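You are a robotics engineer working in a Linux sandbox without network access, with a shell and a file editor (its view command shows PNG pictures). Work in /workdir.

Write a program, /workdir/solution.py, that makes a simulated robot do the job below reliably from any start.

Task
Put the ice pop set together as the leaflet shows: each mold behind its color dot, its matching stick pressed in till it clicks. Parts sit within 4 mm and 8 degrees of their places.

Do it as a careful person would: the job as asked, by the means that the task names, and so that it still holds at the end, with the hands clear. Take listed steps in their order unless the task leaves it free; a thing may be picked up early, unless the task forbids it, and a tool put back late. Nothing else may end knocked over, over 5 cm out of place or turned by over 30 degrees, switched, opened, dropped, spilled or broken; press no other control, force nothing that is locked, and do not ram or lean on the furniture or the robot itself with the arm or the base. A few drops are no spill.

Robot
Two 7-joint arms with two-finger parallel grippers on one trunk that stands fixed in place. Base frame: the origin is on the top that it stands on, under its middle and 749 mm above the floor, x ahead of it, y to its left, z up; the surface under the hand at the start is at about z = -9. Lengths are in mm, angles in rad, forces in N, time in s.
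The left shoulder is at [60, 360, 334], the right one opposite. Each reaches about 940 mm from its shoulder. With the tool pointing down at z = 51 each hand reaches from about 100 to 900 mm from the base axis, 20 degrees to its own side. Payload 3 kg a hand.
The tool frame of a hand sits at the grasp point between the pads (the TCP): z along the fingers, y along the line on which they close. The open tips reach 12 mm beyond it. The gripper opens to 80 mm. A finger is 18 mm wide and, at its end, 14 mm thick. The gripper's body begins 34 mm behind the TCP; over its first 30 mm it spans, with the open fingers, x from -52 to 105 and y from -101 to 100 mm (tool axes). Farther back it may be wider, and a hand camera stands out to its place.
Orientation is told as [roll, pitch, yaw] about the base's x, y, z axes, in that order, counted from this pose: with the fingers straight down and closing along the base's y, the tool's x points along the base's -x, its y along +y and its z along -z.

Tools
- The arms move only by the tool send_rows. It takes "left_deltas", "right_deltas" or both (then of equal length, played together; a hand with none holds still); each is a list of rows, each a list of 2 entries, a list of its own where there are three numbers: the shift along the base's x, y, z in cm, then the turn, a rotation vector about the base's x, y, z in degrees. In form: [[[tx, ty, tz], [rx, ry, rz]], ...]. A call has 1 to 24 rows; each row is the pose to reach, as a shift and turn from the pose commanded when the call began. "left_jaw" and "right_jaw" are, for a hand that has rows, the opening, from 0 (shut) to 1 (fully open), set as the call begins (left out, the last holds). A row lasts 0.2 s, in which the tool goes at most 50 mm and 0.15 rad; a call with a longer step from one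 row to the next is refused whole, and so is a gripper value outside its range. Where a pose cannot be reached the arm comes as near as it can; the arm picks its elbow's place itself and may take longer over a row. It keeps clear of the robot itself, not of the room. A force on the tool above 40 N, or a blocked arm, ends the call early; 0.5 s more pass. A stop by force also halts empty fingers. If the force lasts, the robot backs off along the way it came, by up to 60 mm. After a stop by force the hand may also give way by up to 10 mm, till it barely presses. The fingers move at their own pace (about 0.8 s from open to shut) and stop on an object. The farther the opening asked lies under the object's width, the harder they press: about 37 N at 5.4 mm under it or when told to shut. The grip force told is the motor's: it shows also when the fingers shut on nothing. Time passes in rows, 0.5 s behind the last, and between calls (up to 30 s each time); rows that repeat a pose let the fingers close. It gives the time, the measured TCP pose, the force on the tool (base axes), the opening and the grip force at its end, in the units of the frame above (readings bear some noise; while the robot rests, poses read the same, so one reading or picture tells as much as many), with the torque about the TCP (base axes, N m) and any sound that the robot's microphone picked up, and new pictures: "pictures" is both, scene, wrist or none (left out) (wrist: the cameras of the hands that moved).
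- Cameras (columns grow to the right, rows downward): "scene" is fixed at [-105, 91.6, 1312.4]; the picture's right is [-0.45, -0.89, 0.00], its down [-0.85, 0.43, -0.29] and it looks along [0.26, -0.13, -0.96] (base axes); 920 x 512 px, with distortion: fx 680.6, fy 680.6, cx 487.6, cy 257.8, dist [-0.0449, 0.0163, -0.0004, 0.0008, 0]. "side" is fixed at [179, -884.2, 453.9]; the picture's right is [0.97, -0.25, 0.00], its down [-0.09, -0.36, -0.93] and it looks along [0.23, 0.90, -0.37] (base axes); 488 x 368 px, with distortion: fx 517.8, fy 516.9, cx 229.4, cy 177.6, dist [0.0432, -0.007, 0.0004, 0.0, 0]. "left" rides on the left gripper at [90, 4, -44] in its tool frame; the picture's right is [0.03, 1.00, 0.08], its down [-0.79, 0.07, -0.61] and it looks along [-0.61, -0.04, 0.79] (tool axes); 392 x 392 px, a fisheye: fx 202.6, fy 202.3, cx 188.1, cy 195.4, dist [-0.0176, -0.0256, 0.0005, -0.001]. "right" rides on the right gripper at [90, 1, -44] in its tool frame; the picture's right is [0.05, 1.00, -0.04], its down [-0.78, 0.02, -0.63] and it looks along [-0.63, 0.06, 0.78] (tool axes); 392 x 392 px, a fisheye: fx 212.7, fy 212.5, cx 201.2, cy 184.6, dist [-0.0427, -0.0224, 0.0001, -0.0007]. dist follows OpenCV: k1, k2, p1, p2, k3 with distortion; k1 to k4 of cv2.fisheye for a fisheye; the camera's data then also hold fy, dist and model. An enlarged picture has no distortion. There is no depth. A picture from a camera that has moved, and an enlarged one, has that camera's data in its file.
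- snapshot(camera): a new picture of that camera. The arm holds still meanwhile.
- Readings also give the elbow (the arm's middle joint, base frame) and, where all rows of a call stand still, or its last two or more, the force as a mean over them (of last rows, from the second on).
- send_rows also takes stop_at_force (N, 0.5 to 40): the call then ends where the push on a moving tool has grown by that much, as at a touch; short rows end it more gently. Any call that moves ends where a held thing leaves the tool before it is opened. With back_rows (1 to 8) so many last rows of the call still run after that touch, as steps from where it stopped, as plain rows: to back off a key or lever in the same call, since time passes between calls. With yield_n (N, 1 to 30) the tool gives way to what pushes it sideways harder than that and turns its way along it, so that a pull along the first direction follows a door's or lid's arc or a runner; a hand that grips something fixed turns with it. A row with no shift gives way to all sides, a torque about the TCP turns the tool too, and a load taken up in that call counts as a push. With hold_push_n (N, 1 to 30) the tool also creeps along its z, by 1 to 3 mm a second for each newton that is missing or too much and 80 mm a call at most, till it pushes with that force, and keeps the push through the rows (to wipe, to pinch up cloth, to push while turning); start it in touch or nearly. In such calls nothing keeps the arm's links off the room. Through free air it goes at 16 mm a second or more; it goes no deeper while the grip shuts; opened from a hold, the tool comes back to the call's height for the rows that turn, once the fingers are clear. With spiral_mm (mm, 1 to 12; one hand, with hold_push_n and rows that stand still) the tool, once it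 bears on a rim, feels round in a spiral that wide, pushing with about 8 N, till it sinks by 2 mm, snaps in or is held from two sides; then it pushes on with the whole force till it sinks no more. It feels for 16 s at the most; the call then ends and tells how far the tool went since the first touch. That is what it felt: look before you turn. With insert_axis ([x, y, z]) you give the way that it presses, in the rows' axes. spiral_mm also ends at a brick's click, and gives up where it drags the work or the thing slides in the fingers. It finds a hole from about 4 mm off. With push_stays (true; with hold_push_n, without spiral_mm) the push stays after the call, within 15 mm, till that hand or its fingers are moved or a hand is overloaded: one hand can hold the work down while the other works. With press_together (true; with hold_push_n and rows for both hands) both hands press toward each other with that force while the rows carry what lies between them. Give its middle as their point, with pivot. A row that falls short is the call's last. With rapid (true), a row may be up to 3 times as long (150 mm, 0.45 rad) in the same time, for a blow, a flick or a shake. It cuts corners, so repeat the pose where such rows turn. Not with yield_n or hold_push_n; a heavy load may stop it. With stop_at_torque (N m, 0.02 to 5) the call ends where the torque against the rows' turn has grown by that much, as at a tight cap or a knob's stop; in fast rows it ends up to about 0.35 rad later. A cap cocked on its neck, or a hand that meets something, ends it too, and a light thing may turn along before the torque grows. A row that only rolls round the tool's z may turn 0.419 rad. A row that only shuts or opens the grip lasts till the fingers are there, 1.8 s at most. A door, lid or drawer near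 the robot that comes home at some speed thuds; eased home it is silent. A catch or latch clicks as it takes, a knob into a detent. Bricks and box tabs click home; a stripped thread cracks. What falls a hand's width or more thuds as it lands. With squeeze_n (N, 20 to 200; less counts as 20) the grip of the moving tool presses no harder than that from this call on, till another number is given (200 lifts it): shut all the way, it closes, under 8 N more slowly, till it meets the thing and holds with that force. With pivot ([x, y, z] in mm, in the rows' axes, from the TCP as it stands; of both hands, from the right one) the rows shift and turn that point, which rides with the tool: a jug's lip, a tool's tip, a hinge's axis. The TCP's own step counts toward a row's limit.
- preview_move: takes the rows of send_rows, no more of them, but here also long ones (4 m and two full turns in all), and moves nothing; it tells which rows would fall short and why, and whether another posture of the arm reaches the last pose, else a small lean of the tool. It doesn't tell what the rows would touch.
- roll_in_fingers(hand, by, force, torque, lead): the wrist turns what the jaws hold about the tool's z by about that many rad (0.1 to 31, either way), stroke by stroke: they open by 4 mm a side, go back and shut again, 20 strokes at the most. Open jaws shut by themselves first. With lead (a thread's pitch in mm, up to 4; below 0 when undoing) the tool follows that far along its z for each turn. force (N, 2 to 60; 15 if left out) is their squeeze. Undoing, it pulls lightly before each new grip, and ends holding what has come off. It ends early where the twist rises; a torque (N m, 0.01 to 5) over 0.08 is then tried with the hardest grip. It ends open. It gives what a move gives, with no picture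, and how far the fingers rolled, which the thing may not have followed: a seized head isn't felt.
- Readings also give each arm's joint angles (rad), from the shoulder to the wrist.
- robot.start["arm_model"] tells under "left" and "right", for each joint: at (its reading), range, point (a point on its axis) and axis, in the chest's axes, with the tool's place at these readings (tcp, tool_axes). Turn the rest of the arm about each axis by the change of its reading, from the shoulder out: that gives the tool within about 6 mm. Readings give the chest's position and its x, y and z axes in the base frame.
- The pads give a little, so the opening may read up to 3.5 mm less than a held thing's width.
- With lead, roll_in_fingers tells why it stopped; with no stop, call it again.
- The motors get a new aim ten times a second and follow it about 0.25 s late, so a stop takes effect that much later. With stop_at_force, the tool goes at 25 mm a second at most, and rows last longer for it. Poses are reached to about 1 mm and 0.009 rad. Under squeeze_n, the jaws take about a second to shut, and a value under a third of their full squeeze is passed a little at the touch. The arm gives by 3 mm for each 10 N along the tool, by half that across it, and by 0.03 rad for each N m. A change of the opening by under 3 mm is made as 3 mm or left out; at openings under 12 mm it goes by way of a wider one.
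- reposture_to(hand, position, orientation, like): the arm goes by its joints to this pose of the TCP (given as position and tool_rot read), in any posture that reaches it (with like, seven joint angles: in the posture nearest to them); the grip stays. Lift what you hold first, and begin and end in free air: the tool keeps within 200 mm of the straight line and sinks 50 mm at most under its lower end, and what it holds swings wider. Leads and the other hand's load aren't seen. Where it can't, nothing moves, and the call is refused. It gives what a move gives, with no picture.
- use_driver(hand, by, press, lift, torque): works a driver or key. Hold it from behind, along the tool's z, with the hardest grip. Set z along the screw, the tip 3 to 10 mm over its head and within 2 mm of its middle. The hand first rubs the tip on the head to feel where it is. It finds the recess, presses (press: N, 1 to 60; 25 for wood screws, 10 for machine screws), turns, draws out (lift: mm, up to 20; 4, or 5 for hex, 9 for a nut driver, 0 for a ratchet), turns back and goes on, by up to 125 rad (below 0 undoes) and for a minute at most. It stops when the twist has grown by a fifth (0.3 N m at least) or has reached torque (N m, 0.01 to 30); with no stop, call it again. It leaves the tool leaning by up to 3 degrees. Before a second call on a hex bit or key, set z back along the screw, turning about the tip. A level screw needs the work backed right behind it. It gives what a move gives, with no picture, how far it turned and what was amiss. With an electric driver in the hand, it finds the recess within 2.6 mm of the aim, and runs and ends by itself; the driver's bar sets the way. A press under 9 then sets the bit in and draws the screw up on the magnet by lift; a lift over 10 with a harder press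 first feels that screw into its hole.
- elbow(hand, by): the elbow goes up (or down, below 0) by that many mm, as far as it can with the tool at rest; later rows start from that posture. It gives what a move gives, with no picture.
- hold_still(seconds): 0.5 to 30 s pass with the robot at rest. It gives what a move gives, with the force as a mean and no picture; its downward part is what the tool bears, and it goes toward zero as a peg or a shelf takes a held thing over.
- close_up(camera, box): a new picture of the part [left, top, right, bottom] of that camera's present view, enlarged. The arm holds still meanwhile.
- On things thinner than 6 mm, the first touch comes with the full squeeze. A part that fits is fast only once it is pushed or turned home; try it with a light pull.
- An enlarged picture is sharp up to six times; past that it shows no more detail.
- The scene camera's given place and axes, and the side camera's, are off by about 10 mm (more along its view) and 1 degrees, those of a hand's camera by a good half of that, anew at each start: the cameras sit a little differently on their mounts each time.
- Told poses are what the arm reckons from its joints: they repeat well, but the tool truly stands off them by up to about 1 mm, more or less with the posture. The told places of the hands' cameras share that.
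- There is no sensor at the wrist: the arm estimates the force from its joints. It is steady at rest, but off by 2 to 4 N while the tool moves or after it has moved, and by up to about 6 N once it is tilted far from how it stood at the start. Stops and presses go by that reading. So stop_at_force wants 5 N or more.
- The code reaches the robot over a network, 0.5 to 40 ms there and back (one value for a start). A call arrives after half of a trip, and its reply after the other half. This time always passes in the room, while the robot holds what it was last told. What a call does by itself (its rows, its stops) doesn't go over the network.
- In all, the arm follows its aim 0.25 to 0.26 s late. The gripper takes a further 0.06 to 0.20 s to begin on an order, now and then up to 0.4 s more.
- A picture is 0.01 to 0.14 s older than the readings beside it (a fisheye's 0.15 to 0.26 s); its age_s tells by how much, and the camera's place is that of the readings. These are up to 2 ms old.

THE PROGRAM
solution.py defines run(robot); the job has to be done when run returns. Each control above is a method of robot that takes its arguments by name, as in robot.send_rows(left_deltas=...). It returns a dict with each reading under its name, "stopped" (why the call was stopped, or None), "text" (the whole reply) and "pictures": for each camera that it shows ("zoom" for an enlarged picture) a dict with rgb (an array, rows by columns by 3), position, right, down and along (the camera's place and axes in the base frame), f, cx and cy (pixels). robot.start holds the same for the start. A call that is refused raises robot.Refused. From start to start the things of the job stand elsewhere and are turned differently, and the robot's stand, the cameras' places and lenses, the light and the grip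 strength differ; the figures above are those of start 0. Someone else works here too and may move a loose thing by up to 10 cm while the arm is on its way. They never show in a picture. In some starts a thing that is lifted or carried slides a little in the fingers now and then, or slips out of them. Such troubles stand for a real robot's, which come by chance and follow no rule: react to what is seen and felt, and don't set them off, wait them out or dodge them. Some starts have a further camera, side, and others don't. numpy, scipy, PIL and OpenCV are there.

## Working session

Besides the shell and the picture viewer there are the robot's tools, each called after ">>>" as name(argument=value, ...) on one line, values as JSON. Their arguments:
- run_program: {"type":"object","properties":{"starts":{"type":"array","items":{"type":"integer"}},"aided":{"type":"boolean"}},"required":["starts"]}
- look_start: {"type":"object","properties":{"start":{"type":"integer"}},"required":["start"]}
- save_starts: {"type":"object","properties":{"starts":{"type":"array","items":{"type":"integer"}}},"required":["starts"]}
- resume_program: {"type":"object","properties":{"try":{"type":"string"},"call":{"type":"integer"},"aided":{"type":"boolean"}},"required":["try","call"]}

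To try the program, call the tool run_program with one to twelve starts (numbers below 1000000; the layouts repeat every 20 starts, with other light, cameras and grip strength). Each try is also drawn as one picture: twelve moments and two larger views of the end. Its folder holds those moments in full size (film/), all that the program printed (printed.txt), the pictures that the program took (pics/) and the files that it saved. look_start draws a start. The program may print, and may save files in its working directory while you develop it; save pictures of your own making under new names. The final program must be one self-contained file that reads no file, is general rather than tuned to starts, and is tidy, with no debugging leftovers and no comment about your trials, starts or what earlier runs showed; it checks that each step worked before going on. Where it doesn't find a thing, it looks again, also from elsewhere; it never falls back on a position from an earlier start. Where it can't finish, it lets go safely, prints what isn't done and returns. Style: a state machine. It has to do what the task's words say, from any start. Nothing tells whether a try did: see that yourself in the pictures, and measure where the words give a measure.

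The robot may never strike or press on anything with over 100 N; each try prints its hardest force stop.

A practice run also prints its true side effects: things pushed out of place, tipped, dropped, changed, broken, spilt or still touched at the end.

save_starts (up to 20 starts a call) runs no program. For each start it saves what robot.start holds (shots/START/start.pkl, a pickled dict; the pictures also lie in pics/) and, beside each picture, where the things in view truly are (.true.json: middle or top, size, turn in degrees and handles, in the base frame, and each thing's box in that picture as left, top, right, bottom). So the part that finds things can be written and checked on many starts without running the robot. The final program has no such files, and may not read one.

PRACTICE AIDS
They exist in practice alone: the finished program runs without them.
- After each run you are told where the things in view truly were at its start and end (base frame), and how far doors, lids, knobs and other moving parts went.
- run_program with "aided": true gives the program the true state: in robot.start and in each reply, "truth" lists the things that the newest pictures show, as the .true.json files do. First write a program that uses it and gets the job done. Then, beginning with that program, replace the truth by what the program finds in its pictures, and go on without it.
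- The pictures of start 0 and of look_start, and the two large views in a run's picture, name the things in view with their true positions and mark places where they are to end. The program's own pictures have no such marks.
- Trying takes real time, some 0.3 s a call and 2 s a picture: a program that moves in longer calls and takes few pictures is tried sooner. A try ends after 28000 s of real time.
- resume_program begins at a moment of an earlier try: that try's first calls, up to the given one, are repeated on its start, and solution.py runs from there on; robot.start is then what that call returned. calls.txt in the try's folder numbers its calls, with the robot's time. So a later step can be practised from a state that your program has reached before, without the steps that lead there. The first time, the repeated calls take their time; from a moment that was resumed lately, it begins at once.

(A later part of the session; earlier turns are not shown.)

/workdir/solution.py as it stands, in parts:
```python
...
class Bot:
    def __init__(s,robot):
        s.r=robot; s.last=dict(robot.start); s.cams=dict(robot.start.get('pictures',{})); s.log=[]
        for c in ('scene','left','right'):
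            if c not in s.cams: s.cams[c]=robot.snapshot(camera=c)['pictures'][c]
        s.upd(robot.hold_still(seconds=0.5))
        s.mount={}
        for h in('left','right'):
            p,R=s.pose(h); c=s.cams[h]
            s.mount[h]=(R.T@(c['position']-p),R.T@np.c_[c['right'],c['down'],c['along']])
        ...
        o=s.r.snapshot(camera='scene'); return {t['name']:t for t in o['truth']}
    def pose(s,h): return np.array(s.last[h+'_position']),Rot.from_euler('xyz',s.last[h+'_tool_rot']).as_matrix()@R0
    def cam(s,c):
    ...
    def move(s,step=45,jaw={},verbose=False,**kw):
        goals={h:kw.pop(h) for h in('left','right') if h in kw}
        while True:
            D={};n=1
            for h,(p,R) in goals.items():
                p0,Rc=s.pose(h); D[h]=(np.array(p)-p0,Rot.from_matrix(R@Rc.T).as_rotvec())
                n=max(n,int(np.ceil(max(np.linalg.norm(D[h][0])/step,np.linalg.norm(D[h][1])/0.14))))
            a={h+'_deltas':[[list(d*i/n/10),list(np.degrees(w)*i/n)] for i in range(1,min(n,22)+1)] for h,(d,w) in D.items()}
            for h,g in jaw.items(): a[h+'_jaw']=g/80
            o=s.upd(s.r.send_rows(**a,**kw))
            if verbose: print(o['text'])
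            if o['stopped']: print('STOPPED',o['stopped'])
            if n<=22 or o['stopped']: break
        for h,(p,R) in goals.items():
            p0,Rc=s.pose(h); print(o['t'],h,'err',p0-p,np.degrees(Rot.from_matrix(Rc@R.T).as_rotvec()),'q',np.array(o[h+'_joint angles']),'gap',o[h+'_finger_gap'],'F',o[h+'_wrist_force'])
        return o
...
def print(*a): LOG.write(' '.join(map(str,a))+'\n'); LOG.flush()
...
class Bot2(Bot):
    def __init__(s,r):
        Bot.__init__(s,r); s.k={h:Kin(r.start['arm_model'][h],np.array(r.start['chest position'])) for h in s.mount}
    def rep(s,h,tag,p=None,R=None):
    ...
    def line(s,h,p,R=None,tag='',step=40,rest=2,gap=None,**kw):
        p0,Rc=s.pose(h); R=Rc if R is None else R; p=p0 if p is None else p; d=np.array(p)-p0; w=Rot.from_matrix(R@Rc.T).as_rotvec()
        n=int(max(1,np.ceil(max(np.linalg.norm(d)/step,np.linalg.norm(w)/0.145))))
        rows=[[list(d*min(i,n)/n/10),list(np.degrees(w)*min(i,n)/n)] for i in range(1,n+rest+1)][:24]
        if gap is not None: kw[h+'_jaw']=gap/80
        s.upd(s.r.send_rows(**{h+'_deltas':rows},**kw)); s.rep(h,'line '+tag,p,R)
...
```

```bash
mkdir -p /workdir/dev/src; cd /workdir/dev/src
cat > a_geometry.py <<'E'
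"""Puts the ice pop set together, as a state machine.

The order is the leaflet's: molds of the back row, molds of the front row, then
their sticks row by row.  A lying part is picked up by one hand and taken over
from its top end by the other, which sets it in from above.

Lengths are in mm.  A pose is a 4 x 4 matrix, in the base frame unless named otherwise.
"""
import itertools
from dataclasses import dataclass, field
from enum import Enum, auto

import cv2
import numpy as np
from numpy.linalg import inv, norm
from scipy import ndimage
from scipy.optimize import least_squares, linear_sum_assignment
from scipy.spatial.transform import Rotation

# ---------------------------------------------------------------- geometry

X, Y, Z = np.eye(3)


def unit(v):
    return v / np.maximum(norm(v, axis=-1, keepdims=True), 1e-9)


def pose(axes, origin=(0, 0, 0)):
    out = np.zeros(np.shape(axes)[:-2] + (4, 4))
    out[..., :3, :3], out[..., :3, 3], out[..., 3, 3] = axes, origin, 1
    return out


def shift(x=0.0, y=0.0, z=0.0):
    return pose(np.eye(3), (x, y, z))


def turn(axis, degrees):
    return pose(Rotation.from_rotvec(axis * np.radians(degrees)).as_matrix())


def nudge(step):
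    """The pose made of a shift and a rotation vector."""
    return pose(Rotation.from_rotvec(step[3:]).as_matrix(), step[:3])


def flat_pose(x, y, z, degrees):
    return shift(x, y, z) @ turn(Z, degrees)


def facing(z, x, origin=(0, 0, 0)):
    """The pose with this z axis whose x axis is nearest to x."""
    z = unit(z)
    x = unit(x - z * (x @ z))
    return pose(np.column_stack([x, np.cross(z, x), z]), origin)


def carry(frame, points):
    return np.asarray(points, float) @ frame[:3, :3].T + frame[:3, 3]


def spin(frame):
    return Rotation.from_matrix(frame[..., :3, :3]).as_rotvec()


def apart(a, b):
    """Distance and angle (degrees) between two poses."""
    return norm(a[:3, 3] - b[:3, 3]), np.degrees(norm(spin(inv(a) @ b)))


def within(a, b, distance, degrees):
    return bool(np.all(np.less_equal(apart(a, b), (distance, degrees))))


def grid(*values):
    return np.stack(np.meshgrid(*values, indexing="ij"), -1).reshape(-1, len(values)).astype(float)


def box(x, y, z, pad=0.0):
    """A box from its ranges: a pose whose last row holds the half sizes and a rounded padding."""
    ranges = np.array([r if np.ndim(r) else (-r, r) for r in (x, y, z)], float)
    out = shift(*ranges.mean(1))
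    out[3] = *(abs(ranges[:, 1] - ranges[:, 0]) / 2), pad
    return out


def capsule(start, end, radius):
    along = np.subtract(end, start)
    out = facing(along, np.eye(3)[np.argmin(abs(along))], np.add(start, end) / 2)
    out[3] = 0, 0, norm(along) / 2, radius
    return out


def put(frame, boxes):
    """Boxes carried by a pose."""
    bare = np.array(boxes, float)
    bare[..., 3, :] = 0, 0, 0, 1
    out = frame @ bare
    out[..., 3, :] = np.asarray(boxes)[..., 3, :]
    return out


def joined(groups):
    return np.concatenate([np.zeros((0, 4, 4)), *groups])


def corners(boxes):
    signs = grid((-1, 1), (-1, 1), (-1, 1))
    return np.concatenate([carry(b, signs * b[3, :3]) for b in boxes])


def clearance(groups, obstacles, enough=30.0):
    """For each group of boxes, the least gap to the obstacles, by separating axes."""
    boxes = groups.reshape(-1, 4, 4)
    offset = np.einsum("abi,bij->abj", boxes[:, None, :3, 3] - obstacles[:, :3, 3], obstacles[:, :3, :3])
    rough = norm(np.maximum(abs(offset) - obstacles[:, 3, :3], 0), axis=2) - obstacles[:, 3, 3]
    i, j = np.nonzero(rough < (norm(boxes[:, 3, :3], axis=1) + boxes[:, 3, 3] + enough)[:, None])
    a, b = boxes[i], obstacles[j]
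    link = (b[:, :3, 3] - a[:, :3, 3])[:, None]
    edges_a, edges_b = a[:, :3, :3].swapaxes(1, 2), b[:, :3, :3].swapaxes(1, 2)
    edges = np.concatenate([edges_a, edges_b], 1)
    crossed = np.cross(edges_a[:, :, None], edges_b[:, None]).reshape(-1, 9, 3)
    sideways = link - edges * (edges * link).sum(2, keepdims=True)
    axes = unit(np.concatenate([edges, crossed, sideways, link], 1) + 1e-6)
    gaps = abs((axes * link).sum(2))
    for one in (a, b):
        gaps -= (abs(axes @ one[:, :3, :3]) * one[:, None, 3, :3]).sum(2) + one[:, None, 3, 3]
    out = np.full(len(boxes), float(enough))
    np.minimum.at(out, i, gaps.max(1))
    return out.reshape(groups.shape[:-2]).min(-1)


def hidden(eye, points, boxes, pad=1.0):
    """Which points lie in or behind one of the boxes, as seen from the eye."""
    start = np.einsum("bi,bij->bj", eye - boxes[:, :3, 3], boxes[:, :3, :3])
    ray = np.einsum("ni,bij->nbj", points - eye, boxes[:, :3, :3]) + 1e-9
    half = boxes[:, 3, :3] + pad
    one, other = (-half - start) / ray, (half - start) / ray
    enter, leave = np.minimum(one, other).max(2), np.maximum(one, other).min(2)
    return ((enter < leave) & (enter < 1) & (enter > 0)).any(1)


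E
cat > c_arm.py <<'E'
# ---------------------------------------------------------------- the arms

HANDS = ("left", "right")
OTHER = {"left": "right", "right": "left"}
SIDE = {"left": 1, "right": -1}
DOWN = pose(np.diag([-1.0, 1.0, -1.0]))
FULL_GAP = 80.0
PALM = np.array([box(21, 102, (-70, -35)), box(30, 102, (-108, -70)), box((-52, -25), 22, (-98, -54))])
HAND_CAMERA = np.array([capsule((96, -6, -53), (96, 6, -53), 19), capsule((30, 0, -100), (92, 0, -57), 9)])
FLANGE = np.array([capsule((0, 0, -135), (0, 0, -245), 48), box(35, (0, 85), (-148, -112), 6)])
MAST = np.array([capsule((0, 0, 0), (0, 0, 1000), 40), box((-70, 110), 55, (0, 45), 5)])


def finger_boxes(gap):
    slices = ((9, 0, 14, (-9, 11)), (10, 6, 20, (-19, -9)), (11, 10, 27, (-35, -19)))
    return np.array([box(width, side * (gap / 2 + np.array([inner, outer])), z)
                     for side in (-1, 1) for width, inner, outer, z in slices])


def hand_boxes(gap):
    return joined([finger_boxes(gap), PALM, HAND_CAMERA, FLANGE])


class Arm:
    """Kinematics and bulk of one arm.  Postures are arrays of n by 7 joint angles."""

    def __init__(self, model, chest, side):
        self.rest = np.array(model["at"])
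        self.low, self.high = np.array(model["range"]).T
        self.points = carry(chest, model["point"])
        self.axes = unit(np.array(model["axis"])) @ chest[:3, :3].T
        tool_x, _, tool_z = np.array(model["tool_axes"])
        self.rest_tool = chest @ facing(tool_z, tool_x, model["tcp"])
        _, shoulder, bend, elbow, wrist, _, flange = self.points
        forearm = self.axes[4] * np.sign(self.axes[4] @ (wrist - elbow))
        inward = -side * self.axes[5]
        upper = shoulder + 0.75 * (bend - shoulder)
        links = [(1, shoulder, upper, 60), (2, upper, elbow, 58),
                 (2, elbow - 58 * self.axes[3], elbow + 58 * self.axes[3], 57),
                 (3, elbow, wrist - 290 * forearm, 58), (3, wrist - 290 * forearm, wrist - 200 * forearm, 58),
                 (4, wrist - 180 * forearm + 55 * inward, wrist + 80 * inward, 48),
                 (4, wrist, wrist + 60 * inward, 54), (5, wrist, flange - 107 * self.rest_tool[:3, 2], 52)]
        self.link_joints = [link[0] for link in links]
        self.links = np.array([capsule(*link[1:]) for link in links])
        foot = shoulder * (1, 1, 0)
        self.column = np.array([capsule(foot, shoulder, 60), capsule(foot, foot + 40 * Z, 76),
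                                put(shift(*foot), box((-160, 90), 105, (-15, 2)))])

    def frames(self, postures):
        out, frame = [], np.eye(4)
        for point, axis, angles in zip(self.points, self.axes, (postures - self.rest).T):
            axes = Rotation.from_rotvec(np.outer(angles, axis)).as_matrix()
            frame = frame @ pose(axes, point - axes @ point)
            out.append(frame)
        return np.stack(out, 1)

    def tools(self, postures):
        return self.frames(postures)[:, -1] @ self.rest_tool

    def bulk(self, postures, riding):
        """Boxes of the links and of all that rides on the tool."""
        frames = self.frames(postures)
        return np.concatenate([put(frames[:, self.link_joints], self.links),
                               put(frames[:, -1:] @ self.rest_tool, riding)], 1)

    def twists(self, postures):
        """How each joint moves the tool: shift of the base's origin and turn, 6 by 7."""
        frames = self.frames(postures)
        axes = np.einsum("njab,jb->nja", frames[..., :3, :3], self.axes)
        points = np.einsum("njab,jb->nja", frames[..., :3, :3], self.points) + frames[..., :3, 3]
        return np.concatenate([np.cross(points, axes), axes], 2).swapaxes(1, 2), frames[:, -1] @ self.rest_tool

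    def crowding(self, postures):
        return np.maximum(0, postures - self.high + 0.3) - np.maximum(0, self.low + 0.3 - postures)

    def strain(self, postures):
        return 0.5 * postures[:, 2] ** 2 + 15 * (self.crowding(postures) ** 2).sum(1)

    def solve(self, goals, seeds, relax=0):
        """Postures for tool poses, and which of them reach.  For `relax` rounds the strain is eased too."""
        postures, lever = np.array(seeds, float), 300.0
        for left in range(relax + 12, -1, -1):
            jacobian, tools = self.twists(postures)
            miss = np.hstack([(goals - tools)[:, :3, 3] / lever, spin(goals @ inv(tools))])
            if left == 0:
                return postures, norm(miss, axis=1) < 0.004
            jacobian[:, :3] += np.cross(jacobian[:, 3:], tools[:, :3, 3:], axis=1)
            jacobian[:, :3] /= lever
            freedom = np.clip(np.minimum(postures - self.low, self.high - postures) / 0.2, 0, 1) ** 3
            weighted = (jacobian * freedom[:, None]).swapaxes(1, 2)
            inverse = weighted @ inv(jacobian @ weighted + 3e-4 * np.eye(6))
            ease = np.zeros_like(postures)
            if left > 12:
                ease = -self.crowding(postures)
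                ease[:, 2] -= 0.1 * postures[:, 2]
            rest = miss - np.einsum("nij,nj->ni", jacobian, ease)
            step = ease + np.einsum("nij,nj->ni", inverse, rest)
            step /= np.maximum(1, abs(step).max(1, keepdims=True) / 0.4)
            postures = np.clip(postures + step, self.low + 0.05, self.high - 0.05)

    def seeds(self, goal):
        """Elbow-up postures to begin the search for a tool pose from."""
        reach = goal[:3, 3] - self.points[0]
        heading = np.sign(self.axes[0, 2]) * np.arctan2(reach[1], reach[0])
        return np.array([(heading - swing, -0.4, swing, 2.5, swing, 0.9, roll)
                         for swing in (0, -0.8, 0.8) for roll in (-2.8, -0.8, 1.2)])


E
cat > d_view.py <<'E'
# ---------------------------------------------------------------- pictures

def told_camera(picture):
    return pose(np.column_stack([picture["right"], picture["down"], picture["along"]]), picture["position"])


def raw_pixels(lens, local):
    """Where points given in a camera's frame fall in its plain picture."""
    radius = np.maximum(norm(local[:, :2], axis=1), 1e-9)
    angle = np.minimum(np.arctan2(radius, local[:, 2]), 1.1)
    ideal = angle if lens.get("model") == "fisheye" else np.tan(angle)
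    k1, k2 = lens.get("dist", (0, 0))[:2]
    bent = ideal * (1 + k1 * ideal ** 2 + k2 * ideal ** 4)
    return local[:, :2] * (lens["f"] * bent / radius)[:, None] + (lens["cx"], lens["cy"])


def sample(image, pixels):
    """Values of an image at a 2-D array of pixel positions."""
    return cv2.remap(image, pixels.astype(np.float32), None, cv2.INTER_LINEAR, borderMode=cv2.BORDER_REPLICATE)


def ramp(values, low, high):
    return np.clip((values - low) / (high - low), 0, 1)


def hue_gap(hue, other):
    return abs((hue - other + 180) % 360 - 180)


class View:
    """An enlarged picture with its camera's pose, and the bits of the robot that may be in the way."""

    def __init__(self, picture, camera, white, blinds):
        self.rgb = (picture["rgb"] / white).astype(np.float32)
        self.hsv = cv2.cvtColor(cv2.GaussianBlur(self.rgb, (0, 0), 0.8), cv2.COLOR_RGB2HSV)
        self.focal, self.middle = picture["f"], np.array([picture["cx"], picture["cy"]])
        self.camera, self.blinds = camera, blinds

    @property
    def eye(self):
        return self.camera[:3, 3]

    def depth(self, points):
        return np.maximum((points - self.eye) @ self.camera[:3, 2], 1.0)

    def pixels(self, points):
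        across = (points - self.eye) @ self.camera[:3, :2]
        return self.focal * across / self.depth(points)[..., None] + self.middle

    def covers(self, pixels, border=2):
        return ((pixels >= border) & (pixels < np.array(self.rgb.shape[1::-1]) - 1 - border)).all(-1)

    def rays(self, pixels):
        return (pixels - self.middle) / self.focal @ self.camera[:3, :2].T + self.camera[:3, 2]

    def on_level(self, pixels, z):
        rays = self.rays(pixels)
        return self.eye + rays * (z - self.eye[2]) / rays[..., 2:]


E
cat > e_stand.py <<'E'
# ---------------------------------------------------------------- finding the stand

def find_dots(view, centre, reach):
    """Round color dots on white, on the level of `centre` and within reach of it: places, hues, whites."""
    pitch = 0.5
    span = np.arange(-reach, reach, pitch)
    places = (grid(span, span, [0]) + centre).reshape(len(span), len(span), 3)
    pixels = view.pixels(places)
    top = cv2.GaussianBlur(sample(view.rgb, pixels), (0, 0), 1.0) + 1
    white = cv2.morphologyEx(top, cv2.MORPH_CLOSE, np.ones((33, 33), np.uint8))
    ink = (1 - (top / white).min(2)) * view.covers(pixels)
    _, labels, stats, middles = cv2.connectedComponentsWithStats((ink > 0.36).astype(np.uint8))
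    radius, half = DOT_RADIUS / pitch, 18
    offsets = np.moveaxis(np.mgrid[-half:half + 1, -half:half + 1], 0, 2)
    dots = []
    for label in np.nonzero(abs(np.log(stats[:, 4] / (np.pi * radius ** 2) + 1e-9)) < 0.6)[0]:
        column, row = np.round(middles[label]).astype(int)
        window = np.s_[max(row - half, 0):row + half + 1, max(column - half, 0):column + half + 1]
        if ink[window].shape != offsets.shape[:2] or not view.covers(pixels[window], 0).all():
            continue
        own = np.sqrt(stats[label, 4] / np.pi)
        away = norm(offsets + (row, column) - middles[label, ::-1], axis=2)
        paper = np.median(top[window][(away > own + 2) & (away < own + 5)], axis=0)
        tint = np.median(top[window][away < 0.6 * own], axis=0) / paper
        hue, saturation, _ = cv2.cvtColor(tint[None, None].astype(np.float32), cv2.COLOR_RGB2HSV)[0, 0]
        if (labels[window][away < own] == label).mean() < 0.9 or saturation < 0.3:
            continue
        weight = ramp(ink[window] / (1 - tint.min()), 0.25, 0.75) * (away < own + 3)
        dots.append((np.tensordot(weight, places[window]) / weight.sum(), hue, paper))
    return [np.array(column) for column in zip(*dots)] if dots else [np.zeros((0, 3)), np.zeros(0), np.zeros((0, 3))]


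def lay_over(model, seen):
    """The level pose and the scale that bring model points onto seen ones."""
    a, b = [(p - p.mean(0)) @ (1, 1j, 0) for p in (model, seen)]
    factor = np.vdot(a, b) / np.vdot(a, a)
    frame = turn(Z, np.degrees(np.angle(factor)))
    return shift(*(seen.mean(0) - carry(frame, model.mean(0) * abs(factor)))) @ frame, abs(factor)


@dataclass
class Sighting:
    """The stand's dots in one view, in the order of its slots."""
    view: View
    slots: np.ndarray
    places: np.ndarray
    hues: np.ndarray
    white: np.ndarray

    def __post_init__(self):
        self.pixels = self.view.pixels(self.places)


def sight_stand(view, centre, reach, hues=None):
    """Finds the stand's pattern of dots.  With their hues known, four of the six will do."""
    places, seen_hues, whites = find_dots(view, centre, reach)
    best, best_score = None, -np.inf
    for pair in itertools.permutations(range(len(places)), 2):
        for slots in ([0, 1], [1, 2], [3, 4], [4, 5]):
            frame, scale = lay_over(DOTS[slots], places[list(pair)])
            if not 0.8 < scale < 1.2:
                continue
            gaps = norm(carry(frame, DOTS * scale)[:, None] - places, axis=2)
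            nearest, found = gaps.argmin(1), gaps.min(1) < 5
            if hues is not None:
                found &= hue_gap(seen_hues[nearest], hues) < 20
            if found.sum() < (6 if hues is None else 4):
                continue
            nearest = nearest[found]
            white = np.median(whites[nearest], axis=0)
            plate = sample(view.rgb, view.pixels(carry(frame, PLATE_SPOTS * scale))[None])[0]
            score = found.sum() - np.minimum(abs(np.log((plate + 1) / white)).max(1), 0.5).mean()
            if score > best_score:
                best_score = score
                best = Sighting(view, np.nonzero(found)[0], places[nearest], seen_hues[nearest], white / white.mean())
    return best


def name_colors(hues):
    names = list(HUES)
    _, order = linear_sum_assignment(hue_gap(hues[:, None], np.array([HUES[name] for name in names])) ** 2)
    return [names[k] for k in order]


def calibrate(shots, stand, scale):
    """Adjusts camera mounts, joint offsets and the stand together so that all sightings agree.

    A shot is (camera's name, the arm's twists or None, sighting).
    """
    cameras = ("scene",) + HANDS
    spread = np.r_[8, 8, 15, [0.015] * 3, ([4] * 3 + [0.008] * 3) * 2, [0.0012] * 14]

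    def unpack(x):
        errors = x[5:] * spread
        return (stand @ flat_pose(*x[:4]), scale + x[4] / 100,
                dict(zip(cameras, map(nudge, errors[:18].reshape(3, 6)))), dict(zip(HANDS, errors[18:].reshape(2, 7))))

    def misses(x):
        frame, size, mounts, offsets = unpack(x)
        out = []
        for name, twists, seen in shots:
            camera = seen.view.camera @ mounts[name]
            if twists is not None:
                camera = nudge(twists @ offsets[name]) @ camera
            local = carry(inv(camera) @ frame, DOTS[seen.slots] * size)
            out.append(local[:, :2] - (seen.pixels - seen.view.middle) / seen.view.focal * local[:, 2:])
        return np.concatenate(out).ravel()

    x = least_squares(lambda x: np.r_[misses(x) / 0.08, x[5:]], np.zeros(5 + len(spread))).x
    return *unpack(x), np.sqrt(np.mean(misses(x) ** 2))


E
cat > h_rig.py <<'E'
# ---------------------------------------------------------------- driving the robot

class Setback(Exception):
    """A step didn't work out; the text says how."""


class Rig:
    """The robot's controls in terms of calibrated poses."""

    def __init__(self, robot):
        self.robot = robot
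        self.reading = dict(robot.start)
        chest = pose(np.transpose(self.reading["chest axes"]), self.reading["chest position"])
        self.arms = {hand: Arm(self.reading["arm_model"][hand], chest, SIDE[hand]) for hand in HANDS}
        self.lenses = {name: self.reading["pictures"].get(name) or robot.snapshot(camera=name)["pictures"][name]
                       for name in ("scene",) + HANDS}
        self.aims = {hand: self.told_tool(hand) for hand in HANDS}
        self.brackets = {hand: inv(self.aims[hand]) @ told_camera(self.lenses[hand]) for hand in HANDS}
        self.forget_calibration()

    def forget_calibration(self):
        self.mounts = {name: np.eye(4) for name in self.lenses}
        self.whites = {name: np.ones(3) for name in self.lenses}
        self.offsets = {hand: np.zeros(7) for hand in HANDS}

    def posture(self, hand):
        return np.array(self.reading[hand + "_joint angles"])

    def gap(self, hand):
        return self.reading[hand + "_finger_gap"]

    def force(self, hand):
        return np.array(self.reading[hand + "_wrist_force"])

    def told_tool(self, hand):
        axes = Rotation.from_euler("xyz", self.reading[hand + "_tool_rot"]).as_matrix()
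        return pose(axes, self.reading[hand + "_position"]) @ DOWN

    def twists(self, hand, posture=None):
        return self.arms[hand].twists((self.posture(hand) if posture is None else posture)[None])[0][0]

    def sag(self, hand, posture=None):
        """What turns a told pose of this arm into the true one."""
        return nudge(self.twists(hand, posture) @ self.offsets[hand])

    def tool(self, hand):
        return self.sag(hand) @ self.told_tool(hand)

    def camera(self, name, told=None):
        if name not in HANDS:
            return told_camera(self.lenses[name]) @ self.mounts[name]
        told = self.told_tool(name) @ self.brackets[name] if told is None else told
        return self.sag(name) @ told @ self.mounts[name]

    def look(self, name, points, margin=0.0):
        """An enlarged picture of the points and a margin round them."""
        lens = self.lenses[name]
        local = carry(inv(self.camera(name)), points).reshape(-1, 1, 3) + margin * np.array([X, -X, Y, -Y])
        pixels = raw_pixels(lens, local.reshape(-1, 3))
        size = np.array(lens["rgb"].shape[1::-1])
        low = np.clip(pixels.min(0), 0, size - 30)
        high = np.clip(pixels.max(0), low + 30, size)
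        picture = self.robot.close_up(camera=name, box=[int(v) for v in (*low, *high)])["pictures"]["zoom"]
        blinds = joined(put(self.tool(hand), joined([finger_boxes(self.gap(hand)), PALM])) for hand in HANDS)
        return View(picture, self.camera(name, told_camera(picture)), self.whites[name], blinds)

    def note(self, hand, aim, reply):
        self.reading.update(reply)
        slack = 2.5 + 0.35 * norm(self.force(hand))
        reached = not reply["stopped"] and within(aim, self.told_tool(hand), slack, 3)
        self.aims[hand] = aim if reached else self.told_tool(hand)
        return reached

    def rows(self, hand, aim, pace):
        travel = (aim - self.aims[hand])[:3, 3]
        swing = np.degrees(spin(aim @ inv(self.aims[hand])))
        count = int(np.clip(np.ceil(max(norm(travel) / pace, norm(swing) / 7)), 1, 18))
        return [[(travel * k / count / 10).tolist(), (swing * k / count).tolist()] for k in range(1, count + 1)]

    def slide(self, hand, goal, pace=30.0, rest=0, **options):
        """Moves the tool straight to a pose, by `pace` a row, and rests there.  Tells whether it got there."""
        aim = inv(self.sag(hand)) @ goal
        rows = self.rows(hand, aim, pace)
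        return self.note(hand, aim, self.robot.send_rows(**{hand + "_deltas": rows + rows[-1:] * rest}, **options))

    def aim(self, hand):
        return self.sag(hand) @ self.aims[hand]

    def settle(self, hand):
        self.slide(hand, self.aim(hand), rest=1)

    def open(self, hand, gap):
        self.slide(hand, self.aim(hand), rest=2, **{hand + "_jaw": min(gap / FULL_GAP, 1.0)})

    def shut(self, hand, squeeze):
        self.slide(hand, self.aim(hand), rest=4, squeeze_n=squeeze, **{hand + "_jaw": 0.0})

    def swing(self, hand, goal, posture):
        """Moves the arm by its joints to a pose.  Tells whether it got there."""
        aim = inv(self.sag(hand, posture)) @ goal
        angles = Rotation.from_matrix((aim @ DOWN)[:3, :3]).as_euler("xyz")
        return self.note(hand, aim, self.robot.reposture_to(
            hand=hand, position=aim[:3, 3].tolist(), orientation=angles.tolist(), like=posture.tolist()))

    def clicked(self):
        """Whether the microphone picked up a catch in the last move."""
        heard = [line for line in self.reading["text"].splitlines() if line.startswith("heard")]
        return any(word in line for line in heard for word in ("snap", "click"))


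E
cat > b_shapes.py <<'E'
# ---------------------------------------------------------------- the things, at their nominal size

HUES = {"red": 355, "orange": 22, "yellow": 48, "green": 122, "blue": 217, "purple": 278}
STAND_HEIGHT, STAND_FLOOR, DOT_RADIUS = 50.0, 7.0, 5.8
# The stand's frame lies in the middle of its top plate, with y toward the back row.
SLOTS = np.array([(x, y, 0.0) for y in (32, -32) for x in (68, 0, -68)])
DOTS = SLOTS - 21 * Y
PLATE_SPOTS = np.concatenate([grid((-90, -68, -34, 0, 34, 68, 90), (-8, 55), [0]), grid((-34, 34), (-32, 32), [0])])


E
cd /workdir; cat > dev/build.sh <<'E'
#!/bin/bash
# usage: build.sh [extra dev files appended]
cd /workdir; cat dev/src/[a-z]_*.py > dev/core.py; cat dev/core.py "$@" > solution.py; python3 -m py_compile solution.py
E
chmod +x dev/build.sh
cat > dev/t_survey.py <<'E'
import pickle
def run(robot):
    rig=Rig(robot); out=[]
    for h in HANDS:
        T=rig.tool(h); T[2,3]=max(T[2,3],340); rig.slide(h,T)
        g=shift(250,SIDE[h]*640,330)@turn(Z,SIDE[h]*40)@DOWN; arm=rig.arms[h]; S=arm.seeds(g); q,ok=arm.solve(np.array([g]*len(S)),S,40); q=q[ok]; q=q[np.argmin(arm.strain(q))]
        rig.swing(h,g,q)
    rig.settle('right')
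    for y in (0,300,-300):
        out.append(rig.look('scene',grid((90,560),(y-250,y+250),[30])))
    out.append(rig.look('scene',np.r_[grid((100,750),(-520,520),[0]),grid([700],(-300,300),[260])]))
    pickle.dump([dict(rgb=v.rgb.astype('u1'),f=v.focal,cx=v.middle[0],cy=v.middle[1],camera=v.camera) for v in out],open('views.pkl','wb'))
    pickle.dump(robot.snapshot(camera='scene')['truth'],open('truth.pkl','wb'))
E
dev/build.sh dev/t_survey.py; python3 - <<'E'
import sys,pickle,time; sys.path.insert(0,'dev')
from core import *
for s in range(20):
    d=pickle.load(open(f'shots/{s}/start.pkl','rb')); p=d['pictures']['scene']
    v=View(p,told_camera(p),np.ones(3),None); t=time.time(); r=sight_stand(v,np.array([320,0,42.]),280)
    print(s,r and (name_colors(r.hues),r.hues.round(),r.white.round(2),lay_over(DOTS,r.places)[0][:2,3].round()),round(time.time()-t,2))
E
```

```text
0 (['yellow', 'orange', 'red', 'purple', 'blue', 'green'], array([ 50.,  26.,   5., 281., 218., 111.], dtype=float32), array([1.12, 1.02, 0.86], dtype=float32), array([298., -48.])) 0.28
1 (['yellow', 'orange', 'red', 'purple', 'blue', 'green'], array([ 55.,  30.,  11., 276., 224., 133.], dtype=float32), array([1.  , 1.03, 0.97], dtype=float32), array([250.,  18.])) 0.19
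2 (['yellow', 'orange', 'red', 'purple', 'blue', 'green'], array([ 52.,  28.,   6., 275., 220., 122.], dtype=float32), array([1.09, 1.03, 0.88], dtype=float32), array([274., -12.])) 0.19
3 None 0.18
4 (['yellow', 'orange', 'red', 'purple', 'blue', 'green'], array([ 50.,  24., 360., 276., 219., 117.], dtype=float32), array([1.12, 1.  , 0.88], dtype=float32), array([291., -13.])) 0.18
5 (['yellow', 'orange', 'red', 'purple', 'blue', 'green'], array([ 49.,  23., 355., 272., 217., 118.], dtype=float32), array([1.06, 0.99, 0.95], dtype=float32), array([389.,  95.])) 0.18
6 (['yellow', 'orange', 'red', 'purple', 'blue', 'green'], array([ 48.,  21., 353., 274., 216., 114.], dtype=float32), array([1.13, 0.99, 0.89], dtype=float32), array([293.,  25.])) 0.18
7 (['yellow', 'orange', 'red', 'purple', 'blue', 'green'], array([ 50.,  23.,   1., 276., 220., 116.], dtype=float32), array([1.11, 1.02, 0.87], dtype=float32), array([243.,  36.])) 0.18
8 (['yellow', 'orange', 'red', 'purple', 'blue', 'green'], array([ 49.,  24.,   2., 280., 220., 112.], dtype=float32), array([1.18, 1.  , 0.82], dtype=float32), array([319.,  16.])) 0.18
9 (['yellow', 'orange', 'red', 'purple', 'blue', 'green'], array([ 52.,  27.,   6., 279., 221., 117.], dtype=float32), array([1.1 , 1.03, 0.87], dtype=float32), array([220., -31.])) 0.19
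10 (['yellow', 'orange', 'red', 'purple', 'blue', 'green'], array([ 51.,  27.,   3., 275., 219., 119.], dtype=float32), array([1.11, 1.04, 0.86], dtype=float32), array([377.,   2.])) 0.18
11 (['yellow', 'orange', 'red', 'purple', 'blue', 'green'], array([ 52.,  26.,   4., 277., 222., 122.], dtype=float32), array([1.11, 0.99, 0.9 ], dtype=float32), array([ 353., -123.])) 0.2
12 (['yellow', 'orange', 'red', 'purple', 'blue', 'green'], array([ 49.,  24., 359., 277., 216., 112.], dtype=float32), array([1.12, 1.  , 0.88], dtype=float32), array([347., -94.])) 0.2
13 (['yellow', 'orange', 'red', 'purple', 'blue', 'green'], array([ 49.,  23., 356., 273., 216., 116.], dtype=float32), array([1.08, 1.03, 0.9 ], dtype=float32), array([ 343., -144.])) 0.2
14 (['yellow', 'orange', 'red', 'purple', 'blue', 'green'], array([ 51.,  24., 357., 273., 220., 119.], dtype=float32), array([1.05, 0.98, 0.97], dtype=float32), array([291.,  47.])) 0.2
15 (['yellow', 'orange', 'red', 'purple', 'blue', 'green'], array([ 50.,  24., 358., 272., 219., 118.], dtype=float32), array([1.09, 0.97, 0.94], dtype=float32), array([293., -97.])) 0.2
16 (['yellow', 'orange', 'red', 'purple', 'blue', 'green'], array([ 50.,  25.,   2., 277., 220., 119.], dtype=float32), array([1.09, 0.99, 0.92], dtype=float32), array([263., -29.])) 0.19
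17 (['yellow', 'orange', 'red', 'purple', 'blue', 'green'], array([ 52.,  26.,   3., 272., 223., 128.], dtype=float32), array([1.05, 0.99, 0.96], dtype=float32), array([390., -30.])) 0.18
18 (['yellow', 'orange', 'red', 'purple', 'blue', 'green'], array([ 52.,  28.,   5., 277., 219., 123.], dtype=float32), array([1.08, 1.03, 0.9 ], dtype=float32), array([322., -95.])) 0.19
19 (['yellow', 'orange', 'red', 'purple', 'blue', 'green'], array([ 53.,  28.,   6., 276., 220., 125.], dtype=float32), array([1.09, 1.  , 0.92], dtype=float32), array([392., -21.])) 0.19
```

```bash
cd /workdir; cat > dev/t_survey.py <<'E'
import pickle
def run(robot):
    rig=Rig(robot); out=[]
    def go(h,g):
        arm=rig.arms[h]; S=arm.seeds(g); q,ok=arm.solve(np.array([g]*len(S)),S,40); q=q[ok]
        if not len(q): print('noik'); return False
        q=q[np.argmin(arm.strain(q))]
        try: rig.swing(h,g,q)
        except robot.Refused as e: print(e); return False
        rig.settle(h); return True
    def rec(name,v,tag): out.append(dict(rgb=v.rgb.astype('u1'),f=v.focal,cx=v.middle[0],cy=v.middle[1],camera=v.camera,name=name,tag=tag,twists=rig.twists(name) if name in HANDS else None)); return v
    park=lambda h: shift(250,SIDE[h]*640,330)@turn(Z,SIDE[h]*40)@DOWN
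    for h in HANDS:
        T=rig.tool(h); T[2,3]=max(T[2,3],340); rig.slide(h,T); go(h,park(h))
    for y in (300,-300,0): v=rec('scene',rig.look('scene',grid((90,560),(y-250,y+250),[30])),y)
    rec('scene',rig.look('scene',np.r_[grid((100,750),(-520,520),[0]),grid([700],(-300,300),[260])]),'all')
    pickle.dump(robot.snapshot(camera='scene')['truth'],open('truth.pkl','wb'))
    seen=sight_stand(v,np.array([320,0,42.]),280); S=lay_over(DOTS,seen.places)[0][:3,3]
    for h in HANDS:
        s=SIDE[h]
        for yaw,roll,pitch,b in [(50,0,0,40),(0,0,30,35),(0,35,0,30),(-75,0,0,40),(-90,35,0,18)]:
            R=turn(X,-s*roll)@turn(Y,pitch)@turn(Z,s*yaw)@DOWN
            g=shift(*(S-carry(R,rig.brackets[h][:3,3]+250*np.array([-np.sin(np.radians(b)),0,np.cos(np.radians(b))]))))@R
            if go(h,g): rec(h,rig.look(h,[S],110),'cal')
        go(h,park(h))
    pickle.dump(out,open('views.pkl','wb'))
E
dev/build.sh dev/t_survey.py
```

```text
(no output)
```

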